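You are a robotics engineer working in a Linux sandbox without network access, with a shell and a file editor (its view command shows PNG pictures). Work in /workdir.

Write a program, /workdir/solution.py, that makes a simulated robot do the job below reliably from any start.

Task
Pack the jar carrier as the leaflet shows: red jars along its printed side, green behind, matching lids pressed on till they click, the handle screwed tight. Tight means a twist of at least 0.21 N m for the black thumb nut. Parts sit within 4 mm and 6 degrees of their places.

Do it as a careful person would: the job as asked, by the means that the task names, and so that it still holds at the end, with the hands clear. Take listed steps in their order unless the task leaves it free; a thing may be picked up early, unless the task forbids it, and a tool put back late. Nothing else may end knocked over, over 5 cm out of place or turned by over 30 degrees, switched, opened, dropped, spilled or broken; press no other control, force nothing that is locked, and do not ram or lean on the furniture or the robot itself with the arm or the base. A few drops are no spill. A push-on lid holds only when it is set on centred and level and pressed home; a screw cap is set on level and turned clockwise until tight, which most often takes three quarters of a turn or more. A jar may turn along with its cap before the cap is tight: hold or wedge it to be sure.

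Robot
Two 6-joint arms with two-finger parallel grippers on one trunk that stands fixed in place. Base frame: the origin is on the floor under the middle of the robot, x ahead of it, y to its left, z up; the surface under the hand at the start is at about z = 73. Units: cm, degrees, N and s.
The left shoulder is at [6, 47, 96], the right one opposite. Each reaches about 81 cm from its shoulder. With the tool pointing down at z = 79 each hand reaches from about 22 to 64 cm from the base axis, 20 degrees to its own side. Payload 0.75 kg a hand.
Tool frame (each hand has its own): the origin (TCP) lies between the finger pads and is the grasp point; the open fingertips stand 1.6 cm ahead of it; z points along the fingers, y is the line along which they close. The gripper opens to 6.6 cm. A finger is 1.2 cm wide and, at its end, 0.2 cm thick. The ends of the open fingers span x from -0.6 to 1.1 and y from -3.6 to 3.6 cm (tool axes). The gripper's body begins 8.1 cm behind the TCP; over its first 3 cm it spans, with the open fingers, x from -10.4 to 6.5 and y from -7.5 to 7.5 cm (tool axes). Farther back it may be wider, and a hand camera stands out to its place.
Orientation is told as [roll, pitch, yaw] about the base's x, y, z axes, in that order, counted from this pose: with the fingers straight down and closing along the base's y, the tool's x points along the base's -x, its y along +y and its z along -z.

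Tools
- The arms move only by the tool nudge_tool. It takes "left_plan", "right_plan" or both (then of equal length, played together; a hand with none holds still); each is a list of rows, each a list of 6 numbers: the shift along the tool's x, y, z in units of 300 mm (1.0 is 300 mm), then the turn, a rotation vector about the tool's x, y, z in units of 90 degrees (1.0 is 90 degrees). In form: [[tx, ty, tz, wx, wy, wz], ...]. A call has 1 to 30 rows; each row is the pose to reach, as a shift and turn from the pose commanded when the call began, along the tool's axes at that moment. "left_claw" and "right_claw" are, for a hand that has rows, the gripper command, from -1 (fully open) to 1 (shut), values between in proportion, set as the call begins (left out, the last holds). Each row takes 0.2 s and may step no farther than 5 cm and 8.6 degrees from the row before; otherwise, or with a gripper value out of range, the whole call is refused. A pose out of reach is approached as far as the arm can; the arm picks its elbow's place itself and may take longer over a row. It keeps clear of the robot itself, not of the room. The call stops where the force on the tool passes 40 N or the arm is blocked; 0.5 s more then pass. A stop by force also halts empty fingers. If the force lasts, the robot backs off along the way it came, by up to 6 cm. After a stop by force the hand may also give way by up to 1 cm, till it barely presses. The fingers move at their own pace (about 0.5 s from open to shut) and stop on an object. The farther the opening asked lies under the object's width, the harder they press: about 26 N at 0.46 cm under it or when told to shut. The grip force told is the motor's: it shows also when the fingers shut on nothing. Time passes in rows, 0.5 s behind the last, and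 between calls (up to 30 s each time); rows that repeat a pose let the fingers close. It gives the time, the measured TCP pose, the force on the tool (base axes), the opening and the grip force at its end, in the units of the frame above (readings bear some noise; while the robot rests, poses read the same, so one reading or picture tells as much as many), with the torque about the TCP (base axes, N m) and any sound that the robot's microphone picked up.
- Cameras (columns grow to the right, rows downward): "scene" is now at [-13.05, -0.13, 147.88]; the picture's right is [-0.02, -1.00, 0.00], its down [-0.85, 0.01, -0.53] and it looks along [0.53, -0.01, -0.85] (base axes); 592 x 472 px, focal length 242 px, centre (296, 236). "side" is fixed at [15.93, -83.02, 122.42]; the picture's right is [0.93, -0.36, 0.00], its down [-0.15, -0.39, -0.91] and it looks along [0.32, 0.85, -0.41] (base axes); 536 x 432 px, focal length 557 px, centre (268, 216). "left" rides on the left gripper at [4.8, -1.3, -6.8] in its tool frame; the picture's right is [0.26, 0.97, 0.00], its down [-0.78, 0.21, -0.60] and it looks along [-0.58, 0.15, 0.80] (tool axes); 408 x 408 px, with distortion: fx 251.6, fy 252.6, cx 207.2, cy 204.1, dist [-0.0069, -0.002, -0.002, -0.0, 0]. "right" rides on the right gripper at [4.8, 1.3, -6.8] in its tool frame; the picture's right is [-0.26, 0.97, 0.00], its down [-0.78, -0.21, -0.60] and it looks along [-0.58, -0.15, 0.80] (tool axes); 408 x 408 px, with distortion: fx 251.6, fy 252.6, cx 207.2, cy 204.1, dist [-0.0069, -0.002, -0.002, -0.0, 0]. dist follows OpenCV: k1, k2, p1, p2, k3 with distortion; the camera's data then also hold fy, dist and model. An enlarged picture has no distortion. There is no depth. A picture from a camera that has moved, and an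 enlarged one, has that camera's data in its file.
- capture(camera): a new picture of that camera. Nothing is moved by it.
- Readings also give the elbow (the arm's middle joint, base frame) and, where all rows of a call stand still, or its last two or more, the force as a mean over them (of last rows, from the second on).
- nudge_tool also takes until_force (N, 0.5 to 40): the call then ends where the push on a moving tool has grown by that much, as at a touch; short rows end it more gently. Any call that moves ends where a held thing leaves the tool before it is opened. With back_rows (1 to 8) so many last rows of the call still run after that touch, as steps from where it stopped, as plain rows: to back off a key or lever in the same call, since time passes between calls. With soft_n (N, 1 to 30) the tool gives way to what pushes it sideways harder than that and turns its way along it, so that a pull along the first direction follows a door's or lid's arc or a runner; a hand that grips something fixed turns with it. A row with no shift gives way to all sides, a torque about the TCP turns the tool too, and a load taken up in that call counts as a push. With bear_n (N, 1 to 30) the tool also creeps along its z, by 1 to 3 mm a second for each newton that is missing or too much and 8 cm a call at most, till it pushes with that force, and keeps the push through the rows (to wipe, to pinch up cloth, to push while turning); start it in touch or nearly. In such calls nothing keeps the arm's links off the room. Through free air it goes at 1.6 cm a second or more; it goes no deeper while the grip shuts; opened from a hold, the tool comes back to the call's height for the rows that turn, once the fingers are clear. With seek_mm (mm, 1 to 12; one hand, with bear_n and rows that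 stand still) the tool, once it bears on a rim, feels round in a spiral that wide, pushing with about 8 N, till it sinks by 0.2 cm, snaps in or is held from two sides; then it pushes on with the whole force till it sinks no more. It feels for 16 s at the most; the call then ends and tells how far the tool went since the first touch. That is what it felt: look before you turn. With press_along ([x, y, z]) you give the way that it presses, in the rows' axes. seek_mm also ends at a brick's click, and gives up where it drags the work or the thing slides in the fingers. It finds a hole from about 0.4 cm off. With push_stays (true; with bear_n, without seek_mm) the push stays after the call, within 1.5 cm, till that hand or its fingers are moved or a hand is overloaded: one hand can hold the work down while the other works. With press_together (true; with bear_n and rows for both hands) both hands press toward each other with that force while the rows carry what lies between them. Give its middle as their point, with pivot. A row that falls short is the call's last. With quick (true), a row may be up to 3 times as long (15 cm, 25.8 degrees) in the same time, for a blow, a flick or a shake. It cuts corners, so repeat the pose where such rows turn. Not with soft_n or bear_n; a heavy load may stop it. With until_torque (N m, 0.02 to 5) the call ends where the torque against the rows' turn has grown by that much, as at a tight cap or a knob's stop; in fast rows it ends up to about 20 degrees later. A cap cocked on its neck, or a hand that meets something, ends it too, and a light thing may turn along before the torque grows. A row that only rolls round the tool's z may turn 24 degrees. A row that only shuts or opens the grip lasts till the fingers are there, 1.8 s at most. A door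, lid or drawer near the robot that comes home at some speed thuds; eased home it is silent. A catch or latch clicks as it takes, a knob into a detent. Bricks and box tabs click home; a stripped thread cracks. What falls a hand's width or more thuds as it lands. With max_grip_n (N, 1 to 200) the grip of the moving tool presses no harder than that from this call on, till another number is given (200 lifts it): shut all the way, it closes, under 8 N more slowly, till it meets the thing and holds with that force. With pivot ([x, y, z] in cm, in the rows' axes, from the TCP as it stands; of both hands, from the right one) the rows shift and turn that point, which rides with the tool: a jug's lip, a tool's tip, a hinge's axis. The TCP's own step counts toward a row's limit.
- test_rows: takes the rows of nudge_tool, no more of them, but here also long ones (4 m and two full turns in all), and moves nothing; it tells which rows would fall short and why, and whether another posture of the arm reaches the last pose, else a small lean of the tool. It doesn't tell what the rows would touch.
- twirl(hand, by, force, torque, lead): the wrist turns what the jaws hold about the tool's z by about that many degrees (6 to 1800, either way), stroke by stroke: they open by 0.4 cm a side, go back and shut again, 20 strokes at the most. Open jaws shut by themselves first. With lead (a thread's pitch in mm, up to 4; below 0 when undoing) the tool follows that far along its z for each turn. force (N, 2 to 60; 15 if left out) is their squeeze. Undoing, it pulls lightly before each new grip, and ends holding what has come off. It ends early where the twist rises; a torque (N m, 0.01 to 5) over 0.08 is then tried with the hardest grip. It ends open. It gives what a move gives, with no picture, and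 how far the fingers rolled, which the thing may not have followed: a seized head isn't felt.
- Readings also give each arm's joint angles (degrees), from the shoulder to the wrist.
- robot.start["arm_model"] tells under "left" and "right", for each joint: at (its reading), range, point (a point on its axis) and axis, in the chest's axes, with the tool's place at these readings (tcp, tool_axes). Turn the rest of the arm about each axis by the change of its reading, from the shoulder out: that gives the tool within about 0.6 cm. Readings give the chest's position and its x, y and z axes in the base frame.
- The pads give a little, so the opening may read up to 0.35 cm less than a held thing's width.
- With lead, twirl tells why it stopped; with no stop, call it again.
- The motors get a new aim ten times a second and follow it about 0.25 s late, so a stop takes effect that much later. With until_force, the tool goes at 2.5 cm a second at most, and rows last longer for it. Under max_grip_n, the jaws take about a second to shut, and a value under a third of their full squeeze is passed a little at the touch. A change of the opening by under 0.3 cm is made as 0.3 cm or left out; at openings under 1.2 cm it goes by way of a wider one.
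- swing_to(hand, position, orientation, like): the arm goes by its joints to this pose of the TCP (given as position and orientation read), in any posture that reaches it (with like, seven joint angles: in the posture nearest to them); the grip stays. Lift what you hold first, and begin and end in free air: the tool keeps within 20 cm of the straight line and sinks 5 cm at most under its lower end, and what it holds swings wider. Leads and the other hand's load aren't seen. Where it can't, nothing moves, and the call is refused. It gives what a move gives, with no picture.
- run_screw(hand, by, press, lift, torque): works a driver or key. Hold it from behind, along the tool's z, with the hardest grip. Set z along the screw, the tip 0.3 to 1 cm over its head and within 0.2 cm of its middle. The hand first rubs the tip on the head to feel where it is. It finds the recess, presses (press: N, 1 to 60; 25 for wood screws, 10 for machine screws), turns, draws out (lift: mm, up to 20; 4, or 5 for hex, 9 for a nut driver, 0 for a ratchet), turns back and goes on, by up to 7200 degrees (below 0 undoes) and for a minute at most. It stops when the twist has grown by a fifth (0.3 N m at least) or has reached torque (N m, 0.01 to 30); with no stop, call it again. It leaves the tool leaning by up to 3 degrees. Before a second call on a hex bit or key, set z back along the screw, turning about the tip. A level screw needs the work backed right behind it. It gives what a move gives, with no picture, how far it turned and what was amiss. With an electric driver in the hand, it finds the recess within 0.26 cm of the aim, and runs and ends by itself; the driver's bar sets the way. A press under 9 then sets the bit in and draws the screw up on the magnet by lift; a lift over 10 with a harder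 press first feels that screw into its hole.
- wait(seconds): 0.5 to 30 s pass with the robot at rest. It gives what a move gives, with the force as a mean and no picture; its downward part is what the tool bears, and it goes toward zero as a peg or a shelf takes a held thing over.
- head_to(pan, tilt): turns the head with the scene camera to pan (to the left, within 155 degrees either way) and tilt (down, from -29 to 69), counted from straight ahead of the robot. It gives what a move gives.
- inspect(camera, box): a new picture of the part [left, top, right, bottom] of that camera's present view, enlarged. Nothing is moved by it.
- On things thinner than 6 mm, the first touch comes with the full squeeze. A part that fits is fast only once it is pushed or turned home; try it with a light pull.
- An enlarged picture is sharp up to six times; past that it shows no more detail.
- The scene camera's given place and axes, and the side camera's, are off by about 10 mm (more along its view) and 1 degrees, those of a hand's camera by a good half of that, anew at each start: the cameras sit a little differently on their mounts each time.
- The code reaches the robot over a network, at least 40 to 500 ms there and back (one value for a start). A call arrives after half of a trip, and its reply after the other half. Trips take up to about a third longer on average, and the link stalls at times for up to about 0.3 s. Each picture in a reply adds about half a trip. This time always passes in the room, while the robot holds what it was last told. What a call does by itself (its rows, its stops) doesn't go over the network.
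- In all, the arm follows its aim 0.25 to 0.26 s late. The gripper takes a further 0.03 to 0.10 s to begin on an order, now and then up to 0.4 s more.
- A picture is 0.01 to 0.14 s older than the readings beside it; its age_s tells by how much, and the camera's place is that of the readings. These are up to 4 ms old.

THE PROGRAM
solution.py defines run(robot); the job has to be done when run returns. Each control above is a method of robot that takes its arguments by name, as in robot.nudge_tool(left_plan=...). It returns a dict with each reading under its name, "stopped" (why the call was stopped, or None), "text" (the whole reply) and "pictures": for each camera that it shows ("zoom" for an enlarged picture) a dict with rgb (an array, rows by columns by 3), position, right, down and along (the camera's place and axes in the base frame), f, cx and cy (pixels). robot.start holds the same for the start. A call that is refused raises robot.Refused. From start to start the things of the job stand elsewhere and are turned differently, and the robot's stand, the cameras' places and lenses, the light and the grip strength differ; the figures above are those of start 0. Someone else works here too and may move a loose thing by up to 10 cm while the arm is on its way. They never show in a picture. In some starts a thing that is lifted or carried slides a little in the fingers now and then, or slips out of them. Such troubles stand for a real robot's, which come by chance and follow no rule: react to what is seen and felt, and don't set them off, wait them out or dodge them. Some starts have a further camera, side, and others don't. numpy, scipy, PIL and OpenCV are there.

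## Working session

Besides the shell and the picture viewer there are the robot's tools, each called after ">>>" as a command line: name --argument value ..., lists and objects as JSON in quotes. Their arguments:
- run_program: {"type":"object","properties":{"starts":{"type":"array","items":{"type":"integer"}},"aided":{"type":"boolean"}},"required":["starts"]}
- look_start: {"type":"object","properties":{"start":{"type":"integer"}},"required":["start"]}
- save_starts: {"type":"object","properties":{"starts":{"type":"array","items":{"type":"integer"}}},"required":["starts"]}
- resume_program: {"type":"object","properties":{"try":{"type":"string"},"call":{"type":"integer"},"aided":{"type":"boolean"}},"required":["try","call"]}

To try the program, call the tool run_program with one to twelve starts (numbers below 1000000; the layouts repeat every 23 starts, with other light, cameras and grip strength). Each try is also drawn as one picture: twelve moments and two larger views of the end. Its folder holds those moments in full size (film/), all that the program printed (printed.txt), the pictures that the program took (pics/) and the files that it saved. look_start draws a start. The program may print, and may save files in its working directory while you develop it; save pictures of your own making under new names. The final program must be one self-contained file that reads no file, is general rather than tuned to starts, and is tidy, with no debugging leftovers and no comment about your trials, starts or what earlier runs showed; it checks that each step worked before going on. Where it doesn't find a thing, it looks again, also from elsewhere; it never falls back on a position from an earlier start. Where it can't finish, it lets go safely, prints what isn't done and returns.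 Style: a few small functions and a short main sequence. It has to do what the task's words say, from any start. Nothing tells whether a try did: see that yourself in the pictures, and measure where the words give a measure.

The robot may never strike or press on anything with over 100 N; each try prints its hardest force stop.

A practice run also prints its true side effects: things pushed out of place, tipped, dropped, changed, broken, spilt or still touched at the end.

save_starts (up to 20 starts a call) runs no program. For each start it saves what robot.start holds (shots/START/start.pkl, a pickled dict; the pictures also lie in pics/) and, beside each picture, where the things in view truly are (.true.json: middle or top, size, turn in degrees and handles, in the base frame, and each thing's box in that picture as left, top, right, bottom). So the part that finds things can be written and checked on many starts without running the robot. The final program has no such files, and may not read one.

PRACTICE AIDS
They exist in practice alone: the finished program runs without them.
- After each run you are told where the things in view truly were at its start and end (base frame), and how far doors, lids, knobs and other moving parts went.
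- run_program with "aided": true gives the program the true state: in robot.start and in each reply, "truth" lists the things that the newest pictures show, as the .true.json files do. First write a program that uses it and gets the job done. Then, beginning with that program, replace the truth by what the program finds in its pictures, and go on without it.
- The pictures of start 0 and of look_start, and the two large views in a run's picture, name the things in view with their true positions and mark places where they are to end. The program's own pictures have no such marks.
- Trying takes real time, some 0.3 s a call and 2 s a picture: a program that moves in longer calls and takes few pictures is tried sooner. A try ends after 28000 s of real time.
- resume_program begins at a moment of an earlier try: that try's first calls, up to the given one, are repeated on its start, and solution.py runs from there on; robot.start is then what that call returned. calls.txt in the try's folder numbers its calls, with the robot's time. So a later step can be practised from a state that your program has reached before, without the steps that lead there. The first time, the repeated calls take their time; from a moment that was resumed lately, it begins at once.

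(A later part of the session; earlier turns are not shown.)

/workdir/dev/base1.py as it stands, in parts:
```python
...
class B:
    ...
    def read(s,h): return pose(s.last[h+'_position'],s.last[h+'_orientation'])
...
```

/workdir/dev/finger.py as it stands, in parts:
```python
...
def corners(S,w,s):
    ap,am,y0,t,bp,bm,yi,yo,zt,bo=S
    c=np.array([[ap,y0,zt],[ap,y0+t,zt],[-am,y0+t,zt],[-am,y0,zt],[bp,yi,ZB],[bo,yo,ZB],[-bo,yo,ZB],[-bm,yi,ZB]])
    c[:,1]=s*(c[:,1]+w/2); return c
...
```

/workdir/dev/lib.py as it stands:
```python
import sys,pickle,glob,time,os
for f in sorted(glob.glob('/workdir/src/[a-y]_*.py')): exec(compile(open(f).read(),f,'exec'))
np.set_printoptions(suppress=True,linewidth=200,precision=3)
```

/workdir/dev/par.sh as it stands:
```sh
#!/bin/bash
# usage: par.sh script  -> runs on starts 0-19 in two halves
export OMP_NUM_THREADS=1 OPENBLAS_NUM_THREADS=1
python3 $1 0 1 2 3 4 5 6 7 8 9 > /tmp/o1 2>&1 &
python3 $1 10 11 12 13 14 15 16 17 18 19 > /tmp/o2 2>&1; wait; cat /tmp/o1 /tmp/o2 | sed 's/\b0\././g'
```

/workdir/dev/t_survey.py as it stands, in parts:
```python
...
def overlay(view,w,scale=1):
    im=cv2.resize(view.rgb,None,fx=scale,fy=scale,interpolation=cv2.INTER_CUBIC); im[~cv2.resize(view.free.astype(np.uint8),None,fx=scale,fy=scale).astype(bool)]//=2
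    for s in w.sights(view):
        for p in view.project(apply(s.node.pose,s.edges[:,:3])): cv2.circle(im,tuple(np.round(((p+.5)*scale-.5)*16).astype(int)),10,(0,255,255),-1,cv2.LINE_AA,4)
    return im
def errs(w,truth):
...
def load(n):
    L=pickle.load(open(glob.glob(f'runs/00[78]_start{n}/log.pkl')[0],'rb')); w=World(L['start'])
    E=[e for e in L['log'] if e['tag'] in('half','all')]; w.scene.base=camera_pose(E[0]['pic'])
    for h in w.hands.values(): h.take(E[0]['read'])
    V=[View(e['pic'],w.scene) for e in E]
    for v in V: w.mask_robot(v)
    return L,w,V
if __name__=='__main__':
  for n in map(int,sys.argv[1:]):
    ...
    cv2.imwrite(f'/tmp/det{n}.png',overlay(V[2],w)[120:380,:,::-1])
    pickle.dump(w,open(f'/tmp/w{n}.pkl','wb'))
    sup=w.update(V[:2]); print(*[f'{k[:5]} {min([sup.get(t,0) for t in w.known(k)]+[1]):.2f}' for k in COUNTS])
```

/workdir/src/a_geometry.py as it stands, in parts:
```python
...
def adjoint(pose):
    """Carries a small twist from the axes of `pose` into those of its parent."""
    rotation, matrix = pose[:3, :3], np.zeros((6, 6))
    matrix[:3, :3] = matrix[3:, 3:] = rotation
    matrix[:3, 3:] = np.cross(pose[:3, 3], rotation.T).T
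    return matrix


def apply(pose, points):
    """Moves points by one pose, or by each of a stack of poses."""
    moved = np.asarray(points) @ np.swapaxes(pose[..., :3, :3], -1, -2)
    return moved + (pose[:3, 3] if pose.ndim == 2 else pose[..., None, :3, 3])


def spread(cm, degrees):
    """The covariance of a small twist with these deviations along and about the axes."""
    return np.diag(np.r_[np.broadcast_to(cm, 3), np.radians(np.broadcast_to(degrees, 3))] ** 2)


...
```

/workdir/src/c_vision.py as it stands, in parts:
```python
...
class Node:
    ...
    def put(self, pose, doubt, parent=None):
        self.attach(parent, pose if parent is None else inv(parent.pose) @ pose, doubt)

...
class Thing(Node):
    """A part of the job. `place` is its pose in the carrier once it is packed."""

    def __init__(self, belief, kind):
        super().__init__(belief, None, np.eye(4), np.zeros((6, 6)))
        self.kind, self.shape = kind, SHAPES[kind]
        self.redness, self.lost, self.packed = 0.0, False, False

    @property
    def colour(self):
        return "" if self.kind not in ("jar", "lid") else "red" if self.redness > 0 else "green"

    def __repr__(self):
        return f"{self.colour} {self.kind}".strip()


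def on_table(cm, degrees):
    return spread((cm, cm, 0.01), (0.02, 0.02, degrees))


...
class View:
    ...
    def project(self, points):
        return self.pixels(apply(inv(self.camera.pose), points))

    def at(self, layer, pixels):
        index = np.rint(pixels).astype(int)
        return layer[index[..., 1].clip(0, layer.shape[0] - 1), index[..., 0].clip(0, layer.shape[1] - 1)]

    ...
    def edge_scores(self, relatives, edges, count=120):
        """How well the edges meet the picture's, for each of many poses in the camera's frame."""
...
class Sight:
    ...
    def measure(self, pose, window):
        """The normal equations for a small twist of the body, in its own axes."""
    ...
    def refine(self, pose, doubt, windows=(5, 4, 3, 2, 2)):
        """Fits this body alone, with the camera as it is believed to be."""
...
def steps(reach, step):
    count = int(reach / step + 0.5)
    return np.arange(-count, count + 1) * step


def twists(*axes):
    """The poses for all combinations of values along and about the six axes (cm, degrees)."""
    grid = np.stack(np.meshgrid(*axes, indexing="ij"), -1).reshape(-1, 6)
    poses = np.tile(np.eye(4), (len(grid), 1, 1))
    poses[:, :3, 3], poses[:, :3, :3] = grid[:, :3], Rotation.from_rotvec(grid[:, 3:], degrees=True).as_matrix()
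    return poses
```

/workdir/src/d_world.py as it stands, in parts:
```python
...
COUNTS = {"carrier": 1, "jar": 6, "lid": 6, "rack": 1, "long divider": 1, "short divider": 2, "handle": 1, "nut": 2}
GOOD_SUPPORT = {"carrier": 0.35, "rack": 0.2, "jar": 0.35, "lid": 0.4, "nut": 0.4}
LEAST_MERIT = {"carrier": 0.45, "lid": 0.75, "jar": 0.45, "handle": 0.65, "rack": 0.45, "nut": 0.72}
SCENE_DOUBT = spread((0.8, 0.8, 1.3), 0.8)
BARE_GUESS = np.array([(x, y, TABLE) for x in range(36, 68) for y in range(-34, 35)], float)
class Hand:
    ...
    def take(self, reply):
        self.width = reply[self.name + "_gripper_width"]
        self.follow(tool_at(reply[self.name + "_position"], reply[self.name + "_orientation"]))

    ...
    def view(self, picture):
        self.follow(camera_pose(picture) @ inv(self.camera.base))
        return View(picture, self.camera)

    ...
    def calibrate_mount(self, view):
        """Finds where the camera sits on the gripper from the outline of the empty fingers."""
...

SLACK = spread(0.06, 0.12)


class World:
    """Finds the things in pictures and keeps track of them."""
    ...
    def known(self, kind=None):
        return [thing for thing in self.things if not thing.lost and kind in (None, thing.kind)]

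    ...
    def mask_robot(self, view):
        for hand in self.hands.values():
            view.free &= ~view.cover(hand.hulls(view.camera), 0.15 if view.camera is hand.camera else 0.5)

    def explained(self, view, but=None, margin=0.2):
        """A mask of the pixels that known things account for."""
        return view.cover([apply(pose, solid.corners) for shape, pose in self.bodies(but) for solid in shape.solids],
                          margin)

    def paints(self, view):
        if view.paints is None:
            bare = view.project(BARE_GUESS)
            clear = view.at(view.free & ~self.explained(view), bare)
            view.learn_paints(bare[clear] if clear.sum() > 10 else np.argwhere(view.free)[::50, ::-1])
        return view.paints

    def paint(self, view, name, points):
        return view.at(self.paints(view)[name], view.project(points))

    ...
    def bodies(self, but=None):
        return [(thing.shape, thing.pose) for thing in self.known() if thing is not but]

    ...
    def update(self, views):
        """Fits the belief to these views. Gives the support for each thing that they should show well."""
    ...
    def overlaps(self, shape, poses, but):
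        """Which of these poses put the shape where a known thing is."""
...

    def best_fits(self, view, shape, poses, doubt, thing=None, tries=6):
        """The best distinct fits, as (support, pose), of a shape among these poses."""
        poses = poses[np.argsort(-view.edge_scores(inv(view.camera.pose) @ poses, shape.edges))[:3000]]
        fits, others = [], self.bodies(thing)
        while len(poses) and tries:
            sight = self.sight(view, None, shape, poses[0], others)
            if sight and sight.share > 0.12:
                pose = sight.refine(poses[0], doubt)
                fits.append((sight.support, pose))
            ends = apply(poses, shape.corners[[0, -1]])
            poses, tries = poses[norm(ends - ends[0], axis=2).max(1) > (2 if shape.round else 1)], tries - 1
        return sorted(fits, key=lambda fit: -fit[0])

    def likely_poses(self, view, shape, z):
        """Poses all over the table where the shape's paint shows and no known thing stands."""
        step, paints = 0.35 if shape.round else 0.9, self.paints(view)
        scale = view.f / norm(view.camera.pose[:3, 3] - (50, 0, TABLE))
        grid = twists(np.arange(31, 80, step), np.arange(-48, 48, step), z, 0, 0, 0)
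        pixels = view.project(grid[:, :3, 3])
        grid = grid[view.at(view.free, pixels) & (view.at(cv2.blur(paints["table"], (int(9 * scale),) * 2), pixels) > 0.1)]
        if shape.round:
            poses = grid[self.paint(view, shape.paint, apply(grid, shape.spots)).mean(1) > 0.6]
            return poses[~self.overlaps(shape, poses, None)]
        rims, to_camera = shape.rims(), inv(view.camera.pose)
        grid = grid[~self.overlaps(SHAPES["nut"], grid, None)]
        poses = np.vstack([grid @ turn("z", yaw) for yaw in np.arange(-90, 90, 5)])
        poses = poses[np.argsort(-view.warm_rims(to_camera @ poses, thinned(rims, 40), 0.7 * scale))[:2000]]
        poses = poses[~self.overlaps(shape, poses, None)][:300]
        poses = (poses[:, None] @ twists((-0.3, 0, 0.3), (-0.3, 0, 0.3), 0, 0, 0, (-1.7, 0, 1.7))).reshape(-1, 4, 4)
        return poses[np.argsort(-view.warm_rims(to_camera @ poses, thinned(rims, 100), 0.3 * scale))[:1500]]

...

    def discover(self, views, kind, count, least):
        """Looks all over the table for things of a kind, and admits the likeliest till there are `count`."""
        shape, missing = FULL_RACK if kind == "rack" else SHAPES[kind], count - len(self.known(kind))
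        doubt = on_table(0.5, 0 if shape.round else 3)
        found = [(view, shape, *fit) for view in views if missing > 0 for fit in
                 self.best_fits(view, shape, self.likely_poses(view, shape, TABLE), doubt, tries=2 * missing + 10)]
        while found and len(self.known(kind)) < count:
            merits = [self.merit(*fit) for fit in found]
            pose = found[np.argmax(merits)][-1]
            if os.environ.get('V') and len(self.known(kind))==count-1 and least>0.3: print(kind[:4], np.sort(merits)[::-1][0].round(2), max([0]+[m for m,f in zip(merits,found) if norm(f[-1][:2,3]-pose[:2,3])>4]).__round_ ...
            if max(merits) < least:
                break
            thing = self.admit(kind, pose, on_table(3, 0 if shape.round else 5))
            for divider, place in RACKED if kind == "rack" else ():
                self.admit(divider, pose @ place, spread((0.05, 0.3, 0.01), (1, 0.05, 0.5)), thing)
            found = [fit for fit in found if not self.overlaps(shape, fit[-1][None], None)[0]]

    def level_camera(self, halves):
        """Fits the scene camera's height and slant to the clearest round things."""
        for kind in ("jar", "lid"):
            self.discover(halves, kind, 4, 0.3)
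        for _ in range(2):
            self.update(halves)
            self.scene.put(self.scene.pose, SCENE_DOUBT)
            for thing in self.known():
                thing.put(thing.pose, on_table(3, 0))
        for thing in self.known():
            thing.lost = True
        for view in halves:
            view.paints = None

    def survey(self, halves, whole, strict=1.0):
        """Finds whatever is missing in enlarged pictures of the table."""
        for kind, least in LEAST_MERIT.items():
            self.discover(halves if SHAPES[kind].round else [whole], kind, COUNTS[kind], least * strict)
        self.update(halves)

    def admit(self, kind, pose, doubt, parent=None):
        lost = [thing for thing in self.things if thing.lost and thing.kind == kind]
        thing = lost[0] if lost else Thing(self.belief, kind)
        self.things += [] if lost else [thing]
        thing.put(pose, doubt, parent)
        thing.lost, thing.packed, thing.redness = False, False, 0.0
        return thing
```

```bash
cd /workdir; cat > /tmp/t.py <<'E'
import sys; sys.argv=['x']
__name__='m'
exec(open('dev/t_survey.py').read())
__name__='__main__'
ims=[]
for n in (5,11,14):
    L,w,V=load(n); w.level_camera(V[:2]); w.survey(V[:2],V[2]); ims.append(overlay(V[0],w)[40:340,60:560])
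    if n==14: ims.append((255*np.dstack([V[0].paints[k] for k in('pale','bright','table')])).clip(0,255).astype(np.uint8)[40:340,60:560])
cv2.imwrite('/tmp/m.png',cv2.resize(np.vstack([np.hstack(ims[:2]),np.hstack(ims[2:])]),None,fx=1.3,fy=1.3)[...,::-1])
E
python3 /tmp/t.py
```

```text
(no output)
```

View /tmp/m.png

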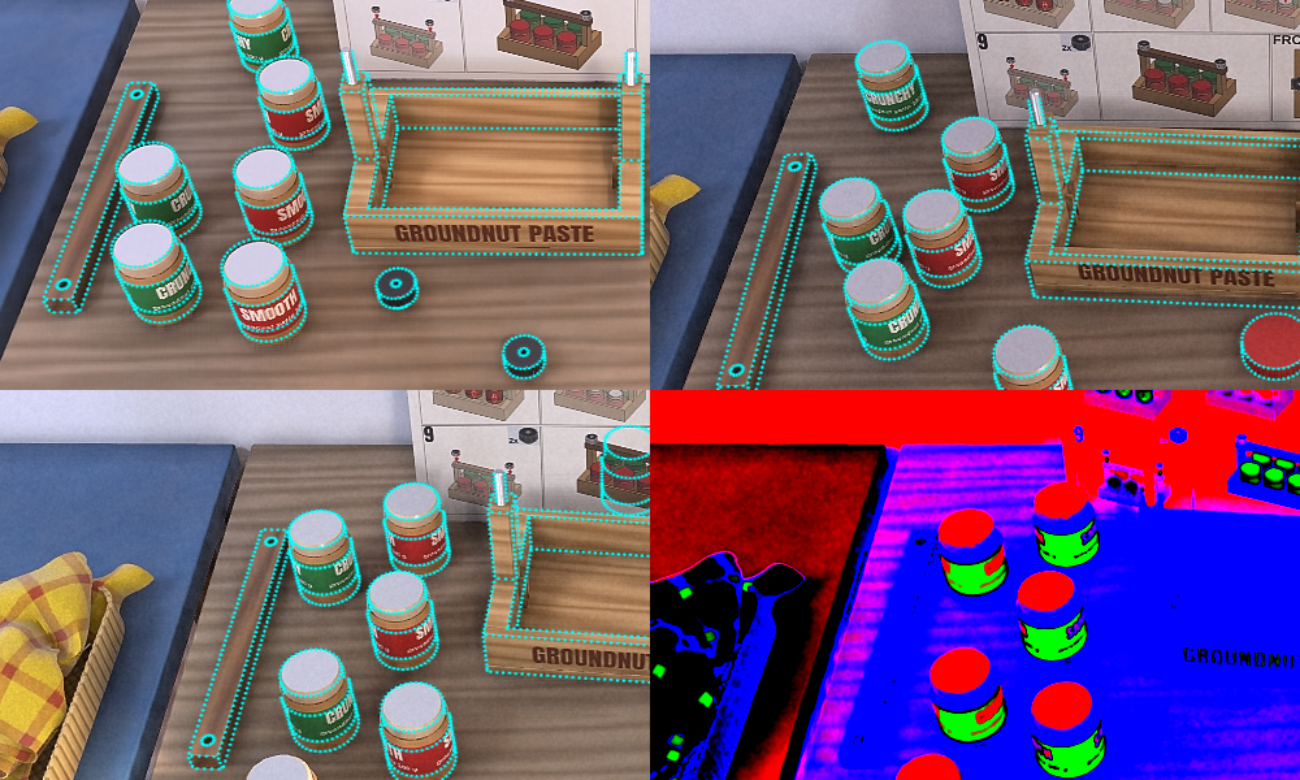

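```bash
cd /workdir; python3 - <<'E'
s=open('/workdir/src/d_world.py').read()
i=s.index('    def best_fits('); j=s.index('    def likely_poses(')
s=s[:i]+'''    def best_fits(self, view, shape, poses, edges, doubt, apart, tries, thing=None):
        """The best fits, as (support, pose), of a shape among these poses, tried so many cm apart."""
        poses = poses[np.argsort(-view.edge_scores(inv(view.camera.pose) @ poses, edges))[:3000]]
        fits, others = [], self.bodies(thing)
        while len(poses) and tries:
            sight = self.sight(view, None, shape, poses[0], others)
            if sight and sight.share > 0.12:
                pose = sight.refine(poses[0], doubt)
                fits.append((sight.support, pose))
            ends = apply(poses, shape.corners[[0, -1]])
            poses, tries = poses[norm(ends - ends[0], axis=2).max(1) > apart], tries - 1
        return sorted(fits, key=lambda fit: -fit[0])

    def refind(self, views, thing):
        """Searches near the believed pose of a thing that fits poorly. Tells whether it found a better one."""
        sights = [self.sight(view, thing, thing.shape, thing.pose, self.bodies(thing)) for view in views]
        sight = max(filter(None, sights), key=lambda s: len(s.edges) * s.view.f ** 0.5, default=None)
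        if sight is None:
            return False
        sight.measure(thing.pose, 2)
        if thing.holder:
            tool = thing.holder.tool.pose
            poses = tool @ twists(steps(1.5, 0.15), 0, steps(2.0, 0.15), 0, steps(36, 2), 0) @ thing.local
            carry = adjoint(inv(thing.local))
            doubt = carry @ IN_HAND @ carry.T
        else:
            yaws = 0 if thing.shape.round else steps(6, 1)
            poses = thing.pose @ twists(steps(1.8, 0.15), steps(1.8, 0.15), 0, 0, 0, yaws)
            doubt = on_table(0.3, 0 if thing.shape.round else 1.5)
        fits = self.best_fits(sight.view, thing.shape, poses, sight.edges, doubt, 0.45, 6, thing)
        if not fits or fits[0][0] < max(sight.support + 0.08, 0.55):
            return False
        thing.put(fits[0][1], doubt, thing.parent)
        return True

    def track(self, views):
        """Updates the belief, and searches again for what fits poorly. Gives the support of the things in view."""
        before = self.belief.mean.copy(), self.belief.cov.copy()
        support = self.update(views)
        after = {thing: thing.base for thing in self.things}
        moved = [thing for thing in support if support[thing] < 0.75 and not thing.packed and self.refind(views, thing)]
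        return self.update(views) if moved else support

'''.replace('''        before = self.belief.mean.copy(), self.belief.cov.copy()
''','').replace('''        after = {thing: thing.base for thing in self.things}
''','')+s[j:]
s=s.replace('''            poses = grid[self.paint(view, shape.paint, apply(grid, shape.spots)).mean(1) > 0.6]
''','''            poses = grid[self.paint(view, shape.paint, apply(grid, shape.spots)).mean(1) > 0.6]
            if shape is SHAPES["jar"]:
                label = view.project(apply(poses, LABEL[LABEL[:, 0] < -1]))
                poses = poses[view.at(np.maximum(paints["bright"], self.explained(view)), label).mean(1) > 0.15]
''')
i=s.index('    def discover('); j=s.index('    def level_camera(')
s=s[:i]+'''    def discover(self, views, kind, count, least):
        """Looks all over the table for things of a kind, and admits the likeliest till there are `count`."""
        shape, found = FULL_RACK if kind == "rack" else SHAPES[kind], []
        doubt, apart = (on_table(0.5, 0), 2) if shape.round else (on_table(0.5, 3), 1)
        while len(self.known(kind)) < count:
            found = [fit for fit in found if not self.overlaps(shape, fit[-1][None], None)[0]]
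            if max((self.merit(*fit) for fit in found), default=0) < min(least + 0.2, 0.9):
                found = [(view, shape, *fit) for view in views for fit in self.best_fits(
                    view, shape, self.likely_poses(view, shape), shape.edges, doubt, apart, 2 * count + 8)]
            merit, pose = max(((self.merit(*fit), fit[-1]) for fit in found), key=lambda m: m[0], default=(0, None))
            if os.environ.get('V') and len(self.known(kind))==count-1 and count==COUNTS[kind]: print(kind[:4], round(merit,2),end='; ')
            if merit < least:
                break
            thing = self.admit(kind, pose, on_table(3, 0 if shape.round else 5))
            for divider, place in RACKED if kind == "rack" else ():
                self.admit(divider, pose @ place, spread((0.05, 0.3, 0.01), (1, 0.05, 0.5)), thing)

'''+s[j:]
s=s.replace("def likely_poses(self, view, shape, z):","def likely_poses(self, view, shape):").replace("np.arange(-48, 48, step), z, 0, 0, 0)","np.arange(-48, 48, step), TABLE, 0, 0, 0)").replace("np.arange(31, 80, step)","np.arange(28, 80, step)")
s=s.replace('''COUNTS[kind], least * strict)
        self.update(halves)''','''COUNTS[kind], least * strict)
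        self.track(halves)''')
s=s.replace('{"carrier": 0.45, "lid": 0.75, "jar": 0.45, "handle": 0.65,','{"carrier": 0.45, "jar": 0.45, "lid": 0.75, "handle": 0.7,')
s=s.replace("SLACK = spread(0.06, 0.12)\n\n\n","").replace("SCENE_DOUBT = ","SLACK, IN_HAND = spread(0.06, 0.12), spread((0.25, 0.06, 0.25), (0.8, 4, 0.8))\nSCENE_DOUBT = ")
s=s.replace("thing.lost, thing.packed, thing.redness = False, False, 0.0","thing.lost, thing.packed, thing.holder, thing.redness = False, False, None, 0.0")
open('/workdir/src/d_world.py','w').write(s)
s=open('/workdir/src/c_vision.py').read()
s=s.replace('"""A part of the job. `place` is its pose in the carrier once it is packed."""','"""A part of the job. `holder` is the hand that holds it, if one does."""').replace("self.redness, self.lost, self.packed = 0.0, False, False","self.redness, self.lost, self.packed, self.holder = 0.0, False, False, None")
open('/workdir/src/c_vision.py','w').write(s)
E
V=1 dev/par.sh dev/t_survey.py 2>&1 | grep -v Warn
```

```text
carr .77; jar .48; lid .88; hand .91; rack .69; nut .95; 0 20 off [ .2 -1.3] rot -.9 worst 7.17 jar col 1 14.0 s | carri .82 jar .52 lid .91 rack .93 long  .91 short .92 handl .95 nut .97
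carr .77; jar .68; lid .97; hand .94; rack .79; nut .97; 1 20 off [-.9 -.8] rot -.1 worst .11 handle col 0 13.0 s | carri .85 jar .85 lid .99 rack .75 long  .89 short .94 handl .91 nut .97
carr .83; jar .68; lid .96; hand .96; rack .75; nut .95; 2 20 off [-1.4  2. ] rot 1.1 worst .07 jar col 0 12.1 s | carri .84 jar .86 lid .96 rack .80 long  .87 short .93 handl .95 nut .95
carr .8; jar .72; lid .99; hand .96; rack .84; nut .97; 3 20 off [-.4 -1. ] rot -.9 worst .08 jar col 0 11.4 s | carri .84 jar .84 lid .99 rack .83 long  .92 short .98 handl .96 nut .97
carr .84; jar .6; lid .95; hand .96; rack .91; nut .95; 4 20 off [-.9 -1.2] rot -2.6 worst 7.70 jar col 0 13.6 s | carri .88 jar .52 lid .96 rack .86 long  .98 short .98 handl .96 nut .95
carr .73; jar .61; lid .99; hand .91; rack .69; nut .97; 5 20 off [.7 1.2] rot -.4 worst .35 jar col 0 15.0 s | carri .82 jar .72 lid .99 rack .84 long  .95 short .98 handl .95 nut .97
carr .75; jar .76; lid .95; hand .97; rack .89; nut .92; 6 20 off [1.7 .3] rot 1.0 worst .11 handle col 0 12.4 s | carri .81 jar .83 lid .95 rack .89 long  .90 short .98 handl .94 nut .92
carr .84; jar .68; lid .95; hand .91; rack .85; nut .92; 7 20 off [-1.3 -2.1] rot -.9 worst .10 lid col 0 11.7 s | carri .82 jar .88 lid .96 rack .87 long  .98 short .98 handl .92 nut .93
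carr .79; jar .72; lid .9; hand .96; rack .68; nut .95; 8 20 off [ .9 -.4] rot -.6 worst .07 handle col 0 12.7 s | carri .86 jar .81 lid .97 rack .95 long  .90 short .84 handl .91 nut .94
carr .78; jar .61; lid .99; hand .93; rack .67; nut .97; 9 20 off [ 1.6 -.3] rot -.1 worst .13 handle col 0 13.7 s | carri .80 jar .78 lid .99 rack .96 long  .95 short .96 handl .92 nut .93
carr .85; jar .72; lid .97; hand .93; rack .75; nut .98; 10 20 off [-2.  -.6] rot -.5 worst .09 lid col 0 13.0 s | carri .83 jar .88 lid .97 rack .90 long  .92 short .94 handl .96 nut .98
carr .83; jar .61; lid .97; hand .95; rack .69; nut .94; 11 20 off [-.8 -.1] rot -.5 worst .08 lid col 0 13.7 s | carri .91 jar .84 lid .97 rack .85 long  .95 short .98 handl .94 nut .94
carr .76; jar .73; lid .97; hand .92; rack .64; nut .95; 12 20 off [1.8 .3] rot .1 worst .08 handle col 0 13.2 s | carri .87 jar .85 lid .97 rack .98 long  .97 short .98 handl .91 nut .95
carr .84; jar .74; lid .99; hand .9; rack .84; nut .91; 13 20 off [-.7 -.6] rot -.2 worst .08 handle col 0 12.7 s | carri .88 jar .83 lid .99 rack .79 long  .95 short .98 handl .93 nut .90
carr .8; jar .75; lid .96; hand .99; rack .61; nut 1.0; 14 20 off [-.5  .1] rot .3 worst .11 handle col 0 14.1 s | carri .87 jar .86 lid .96 rack .80 long  .88 short .94 handl .94 nut 1.00
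carr .76; jar .57; lid .95; hand .95; rack .84; nut .91; 15 20 off [ .8 -1.2] rot -.6 worst .08 jar col 0 15.0 s | carri .81 jar .81 lid .95 rack .78 long  .93 short .97 handl .98 nut .92
carr .88; jar .8; lid .97; hand .95; rack .68; nut .93; 16 20 off [-.9  1.6] rot .6 worst .08 handle col 0 12.5 s | carri .87 jar .84 lid .97 rack .97 long  .90 short 1.00 handl .95 nut .95
carr .83; jar .68; lid .95; hand .92; rack .69; nut .93; 17 20 off [-2.4  .8] rot 1.1 worst .08 handle col 0 12.1 s | carri .85 jar .84 lid .96 rack .90 long  .96 short .95 handl .96 nut .93
carr .83; jar .66; lid .97; hand .95; rack .54; nut .97; 18 20 off [ .4 -2.1] rot -1.1 worst .10 jar col 0 13.1 s | carri .82 jar .85 lid .96 rack .98 long  .93 short .97 handl .93 nut .97
carr .82; jar .65; lid .99; hand .95; rack .85; nut .93; 19 20 off [-.6  1.6] rot .9 worst .09 handle col 0 12.4 s | carri .83 jar .86 lid .99 rack .91 long  .96 short .97 handl .96 nut .93
```

```bash
cd /workdir; cat > /tmp/t.py <<'E'
import sys; sys.argv=['x']
__name__='m'
exec(open('dev/t_survey.py').read())
__name__='__main__'
ims=[]
for n in (0,4):
    L,w,V=load(n); w.level_camera(V[:2]); w.survey(V[:2],V[2]); ims.append(overlay(V[0],w)[40:400,60:560])
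    ims.append((255*np.dstack([V[0].paints[k] for k in('pale','bright','table')])).clip(0,255).astype(np.uint8)[40:400,60:560])
cv2.imwrite('/tmp/m.png',cv2.resize(np.vstack([np.hstack(ims[:2]),np.hstack(ims[2:])]),None,fx=1.1,fy=1.1)[...,::-1])
E
python3 /tmp/t.py
```

```text
(no output)
```

View /tmp/m.png

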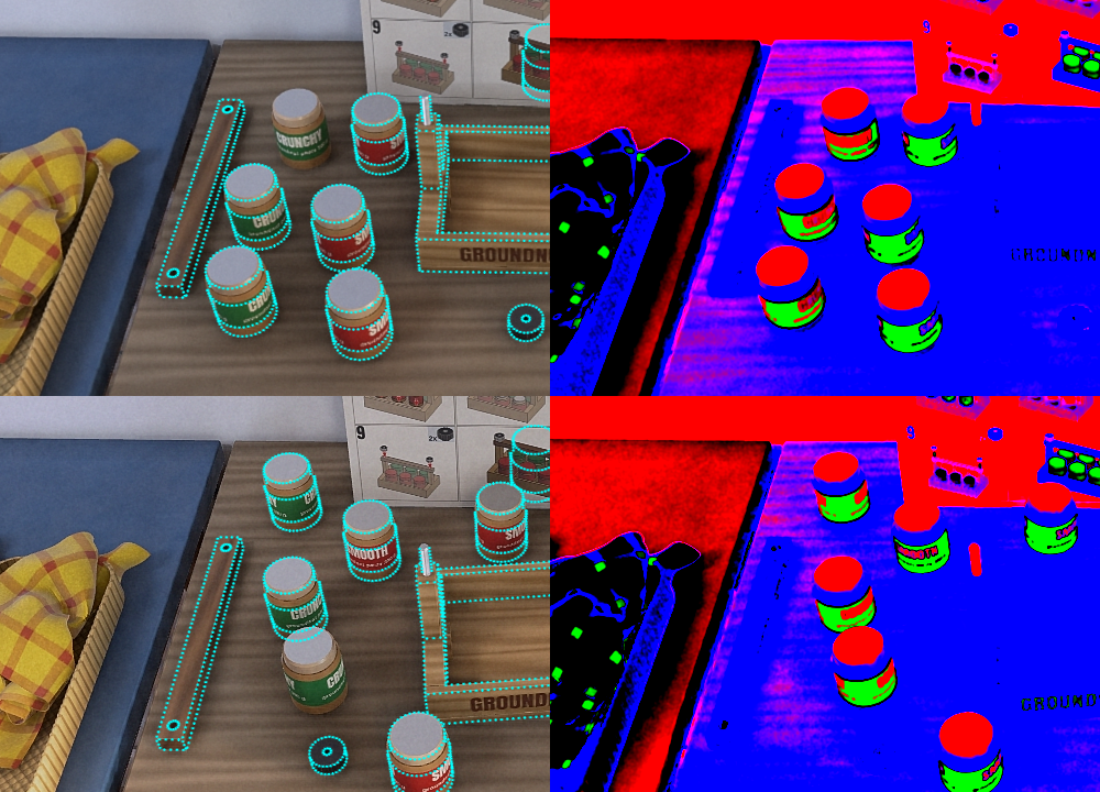

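```bash
cd /workdir; sed -i 's/^LABEL = .*/LABEL = np.vstack([ring(2.5, z, 20)[:, :3] for z in (1.8, 2.5, 3.3, 4.3)])/' src/b_shapes.py; V=1 dev/par.sh dev/t_survey.py 2>&1 | cut -c1-130
```

```text
carr .77; jar .73; lid .89; hand .91; rack .66; nut .97; 0 20 off [ .2 -.8] rot -.5 worst .08 lid col 0 11.1 s | carri .82 jar .83
carr .78; jar .78; lid .97; hand .95; rack .79; nut .97; 1 20 off [-.9 -.8] rot -.2 worst .11 handle col 0 10.6 s | carri .86 jar 
carr .83; jar .74; lid .96; hand .96; rack .75; nut .95; 2 20 off [-1.4  2. ] rot 1.1 worst .07 jar col 0 10.2 s | carri .84 jar .
carr .8; jar .78; lid .99; hand .96; rack .84; nut .97; 3 20 off [-.4 -1. ] rot -.9 worst .08 jar col 0 10.0 s | carri .84 jar .84
carr .84; jar .61; lid .95; hand .96; rack .91; nut .95; 4 20 off [-1.5 -1.4] rot -1.3 worst .10 lid col 0 10.9 s | carri .87 jar 
carr .73; jar .61; lid .99; hand .91; rack .69; nut .97; 5 20 off [.7 1.2] rot -.4 worst .35 jar col 0 12.4 s | carri .82 jar .72 
carr .75; jar .83; lid .95; hand .97; rack .89; nut .92; 6 20 off [1.7 .3] rot 1.0 worst .11 handle col 0 12.5 s | carri .81 jar .
carr .84; jar .67; lid .95; hand .91; rack .85; nut .92; 7 20 off [-1.3 -2.1] rot -.9 worst .10 lid col 0 12.2 s | carri .81 jar .
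carr .79; jar .78; lid .91; hand .96; rack .69; nut .95; 8 20 off [ .9 -.4] rot -.6 worst .07 handle col 0 12.6 s | carri .86 jar 
carr .78; jar .78; lid .99; hand .92; rack .66; nut .97; 9 20 off [ 1.6 -.3] rot -.1 worst .14 handle col 0 13.4 s | carri .80 jar
carr .83; jar .89; lid .97; hand .94; rack .72; nut .98; 10 20 off [-2.  -.6] rot -.5 worst .09 lid col 0 10.0 s | carri .83 jar .
carr .83; jar .79; lid .97; hand .94; rack .68; nut .94; 11 20 off [-.8 -.1] rot -.5 worst .08 lid col 0 10.2 s | carri .91 jar .8
carr .76; jar .67; lid .97; hand .92; rack .71; nut .95; 12 20 off [1.8 .2] rot .1 worst .08 handle col 0 10.1 s | carri .87 jar .
carr .84; jar .74; lid .99; hand .9; rack .84; nut .91; 13 20 off [-.7 -.6] rot -.2 worst .08 handle col 0 9.7 s | carri .88 jar .
carr .79; jar .86; lid .96; hand .98; rack .59; nut .98; 14 20 off [-.4  .1] rot .4 worst .11 handle col 0 10.2 s | carri .87 jar 
carr .76; jar .67; lid .95; hand .82; rack .82; nut .9; 15 20 off [ .7 -1.3] rot -.5 worst .09 handle col 0 10.3 s | carri .82 jar
carr .88; jar .8; lid .97; hand .94; rack .66; nut .93; 16 20 off [-.9  1.6] rot .7 worst .08 handle col 0 11.3 s | carri .87 jar 
carr .83; jar .71; lid .95; hand .92; rack .69; nut .93; 17 20 off [-2.4  .8] rot 1.1 worst .08 handle col 0 12.5 s | carri .85 ja
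carr .83; jar .77; lid .97; hand .95; rack .54; nut .97; 18 20 off [ .4 -2.1] rot -1.1 worst .10 jar col 0 13.4 s | carri .82 jar 
carr .82; jar .65; lid .99; hand .95; rack .85; nut .93; 19 20 off [-.6  1.6] rot .9 worst .09 handle col 0 12.0 s | carri .83 jar
```

```bash
cd /workdir; cat > dev/t_hand.py <<'E'
_n=__name__; __name__='m'
exec(open('dev/t_survey.py').read())
for n in map(int,sys.argv[1:]):
    L=pickle.load(open(glob.glob(f'runs/00[78]_start{n}/log.pkl')[0],'rb')); w=pickle.load(open(f'/tmp/w{n}.pkl','rb')); t0=time.time()
    for t in w.things: t.shape=SHAPES[t.kind]
    print(n,end=' '); ims=[]
    for e in L['log']:
        if e['cam'] in SIDE:
            h=w.hands[e['cam']]; h.take(e['read']); v=h.view(e['pic'])
            if e['tag']=='park': print(e['cam'][0],int(h.calibrate_mount(v)),end=':')
            w.mask_robot(v); sup=w.track([v]); ims.append(overlay(v,w))
            print(f'{np.mean(list(sup.values())):.2f}/{min(sup.values()):.2f}/{len(sup)}',end=' ')
    for h in w.hands.values(): print(np.degrees([j.belief.mean[j.slot][3+'xyz'.index(a)] for j,a in zip(h.joints,JOINT_AXES)]).round(1),end='')
    print(errs(w,L['start']['truth']),round(time.time()-t0,1))
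    cv2.imwrite(f'/tmp/hand{n}.png',np.vstack([np.hstack(ims[:3]),np.hstack(ims[3:])])[...,::-1])
    pickle.dump(w,open(f'/tmp/wh{n}.pkl','wb'))
E
dev/par.sh dev/t_hand.py
```

```text
0 l 1:.88/.69/16 .86/.72/6 .92/.81/15 r 1:.91/.76/18 .94/.82/7 .91/.81/13 [ .4  .   .4 -1.1 -.1 -2.9][-.4  .2  .   .3  1.3  2.5]off [-.2 -.1] rot -.1 worst .21 jar col 0 4.7
Traceback (most recent call last):
  File "/workdir/dev/t_hand.py", line 16, in <module>
    pickle.dump(w,open(f'/tmp/wh{n}.pkl','wb'))
    ~~~~~~~~~~~^^^^^^^^^^^^^^^^^^^^^^^^^^^^^^^^
_pickle.PicklingError: Can't pickle <class 'm.World'>: import of module 'm' failed
10 l 1:.86/.75/15 .88/.83/5 .93/.82/14 r 1:.92/.71/19 .97/.82/7 .87/.75/10 [-.1  .1 -.1 -.4  .4 -3.4][-1.5 -.3  .6  3.5  1.1 -1. ]off [-.4 -.2] rot -.5 worst .09 lid col 0 4.9
Traceback (most recent call last):
  File "/workdir/dev/t_hand.py", line 16, in <module>
    pickle.dump(w,open(f'/tmp/wh{n}.pkl','wb'))
    ~~~~~~~~~~~^^^^^^^^^^^^^^^^^^^^^^^^^^^^^^^^
_pickle.PicklingError: Can't pickle <class 'm.World'>: import of module 'm' failed
```

```bash
cd /workdir; python3 - <<'E'
s=open('dev/t_survey.py').read()
i=s.index("if __name__=='__main__':")
open('dev/tools.py','w').write(s[:i]); open('dev/t_survey.py','w').write("exec(open('dev/tools.py').read())\n"+s[i:])
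s=open('dev/t_hand.py').read().replace("_n=__name__; __name__='m'\nexec(open('dev/t_survey.py').read())","exec(open('dev/tools.py').read())")
open('dev/t_hand.py','w').write(s)
E
dev/par.sh dev/t_hand.py
```

```text
0 l 1:.88/.69/16 .86/.72/6 .92/.81/15 r 1:.91/.76/18 .94/.82/7 .91/.81/13 [ .4  .   .4 -1.1 -.1 -2.9][-.4  .2  .   .3  1.3  2.5]off [-.2 -.1] rot -.1 worst .21 jar col 0 4.6
1 l 1:.84/.69/19 .80/.72/6 .82/.26/12 r 1:.94/.86/17 .98/.95/6 .89/.75/13 [ 1.7  .1 -.2 -6.2  .2 -.5][ .1 -.2  .6 -2.2 -.   1.4]off [-.1 -.7] rot -.2 worst .11 handle col 0 5.9
2 l 1:.83/.63/18 .88/.83/5 .78/.19/14 r 1:.89/.52/20 .96/.85/7 .87/.77/12 [-.6 -.1  .4  2.9  1.1  2.6][ 1.  -.  -.1 -1.6 -.2 -4.2]off [-.2  .5] rot .6 worst .40 handle col 0 6.2
3 l 1:.87/.77/15 .89/.83/4 .83/.35/16 r 1:.90/.75/16 .95/.76/7 .82/.71/10 [ .9  .  -.  -2.9 -1.8  .3][-.8 -.3  .7  1.7 -2.6 -3.4]off [ .5 -.2] rot -.6 worst 1.14 divider col 0 5.2
4 l 1:.84/.69/17 .88/.77/5 .89/.68/16 r 1:.90/.67/17 1.00/1.00/6 .90/.81/12 [ .5  .1  .2 -1.   1.7  .6][-.7 -.2  .6  1.5  1.4 -4.9]off [-.7 -.1] rot -.1 worst .53 jar col 0 5.1
5 l 1:.83/.68/19 .84/.71/9 .91/.74/13 r 1:.87/.37/19 .98/.94/7 .91/.79/15 [ 1.4 -.4  .6 -3.5 -2.2  2. ][-.6  .4 -.5 -.2  .3  2.9]off [.7 .1] rot .2 worst .12 jar col 0 6.7
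6 l 1:.82/.58/15 .82/.61/6 .77/.37/15 r 1:.94/.83/16 .98/.94/6 .87/.74/11 [ 1.3 -.1  .3 -2.   .4 -1.3][-.3  .3 -.4  .3 -.7  .4]off [.5 .4] rot .8 worst .20 divider col 0 6.0
7 l 1:.80/.58/16 .45/.11/5 .64/.04/15 r 1:.78/.52/19 .84/.38/8 .83/.72/10 [-.6 -.6  .7  1.4  1.4 -2.4][ 1.  -.8  1.5 -2.3 -.2  1.5]off [-1.  -.4] rot -.9 worst 4.63 lid col 0 10.3
8 l 1:.87/.75/15 .87/.82/5 .89/.76/17 r 1:.91/.77/17 .95/.74/7 .87/.78/11 [ .6 -.1  .2 -.4  .5  1.3][-.2  .5 -.4  .1  .6 -1.9]off [.  .2] rot .2 worst .10 divider col 0 5.1
9 l 1:.86/.69/19 .82/.71/6 .92/.74/11 r 1:.87/.42/18 .99/.95/6 .90/.78/13 [ 1.2 -.3  .3 -2.4  .8 -4.6][-.3  .5 -.6 -.8  1.9 -3.3]off [-.  .] rot .5 worst .12 jar col 0 5.7
10 l 1:.86/.75/15 .88/.83/5 .93/.82/14 r 1:.92/.71/19 .97/.82/7 .87/.75/10 [-.1  .1 -.1 -.4  .4 -3.4][-1.5 -.3  .6  3.5  1.1 -1. ]off [-.4 -.2] rot -.5 worst .09 lid col 0 5.0
11 l 1:.86/.70/18 .86/.75/7 .88/.51/9 r 1:.86/.64/17 .95/.74/6 .88/.75/14 [ 1.  -.   .1 -.5  2.1 -4. ][ .  -.1  .2  1.9 -1.7  2.9]off [-.2  .6] rot .9 worst .39 handle col 0 7.0
12 l 1:.87/.72/17 .86/.80/5 .93/.77/14 r 1:.89/.67/19 .97/.83/7 .90/.79/13 [ .7  .   .3  .7  1.5 -3. ][ .2  .1 -.2  .7 -.7  2.4]off [.  .7] rot .8 worst .64 jar col 0 4.6
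13 l 1:.83/.71/16 .83/.69/9 .89/.45/11 r 1:.91/.67/16 .99/.97/7 .91/.83/13 [ .8 -.   .1  .1  1.   2.3][ .5  .1 -.1  .6 -2.2  1.9]off [.1 .6] rot .7 worst .09 handle col 0 4.5
14 l 1:.75/.55/18 .74/.68/5 .83/.64/15 r 1:.92/.76/18 .97/.90/8 .88/.77/12 [ .3 -.2  .5 -1.1 -.4 -3.9][-.7 -.4  .6  1.7 -.2 -1.4]off [-.1 -.1] rot -.0 worst .09 handle col 0 7.4
15 l 1:.88/.64/18 .85/.79/6 .81/.41/11 r 1:.88/.68/18 .96/.86/6 .90/.76/18 [-.5  .1  .1  1.6  .3 -.7][-1.3 -.1  .3  2.5  1.2 -3.9]off [-.1 -.1] rot .2 worst .12 handle col 0 5.8
16 l 1:.85/.67/16 .90/.88/5 .93/.82/15 r 1:.90/.66/17 .95/.80/7 .88/.75/11 [ .3 -.2  .3 -.   .2  4.7][ 1.4  .2  .1 -2.  -2.6 -.9]off [.1 .5] rot .6 worst .07 lid col 0 6.1
17 l 1:.75/.33/16 .71/.64/6 .72/.55/16 r 1:.84/.29/17 .85/.32/8 .84/.61/11 [-1.2 -.2  .6  .1  .6 -2.5][ .7 -.6  1.   2.7 -.3  1.5]off [-1.6  .6] rot 1.9 worst 3.01 divider col 0 10.1
18 l 1:.84/.62/17 .83/.75/7 .89/.77/15 r 1:.92/.72/18 .97/.81/7 .88/.76/11 [ 1.3 -.4  .3 -4.7 -2.6 -.1][-.7 -.1  .3  .7 -1.8  2.6]off [ .7 -.7] rot -.3 worst .08 divider col 0 5.8
19 l 1:.81/.54/14 .90/.86/4 .88/.70/13 r 1:.93/.80/15 .97/.84/6 .85/.59/12 [ .4 -.6 -.1  .2 -1.  -4.3][-.6  .7 -1.   1.   1.3 -.1]off [.5 .4] rot .1 worst .35 divider col 0 8.2
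```

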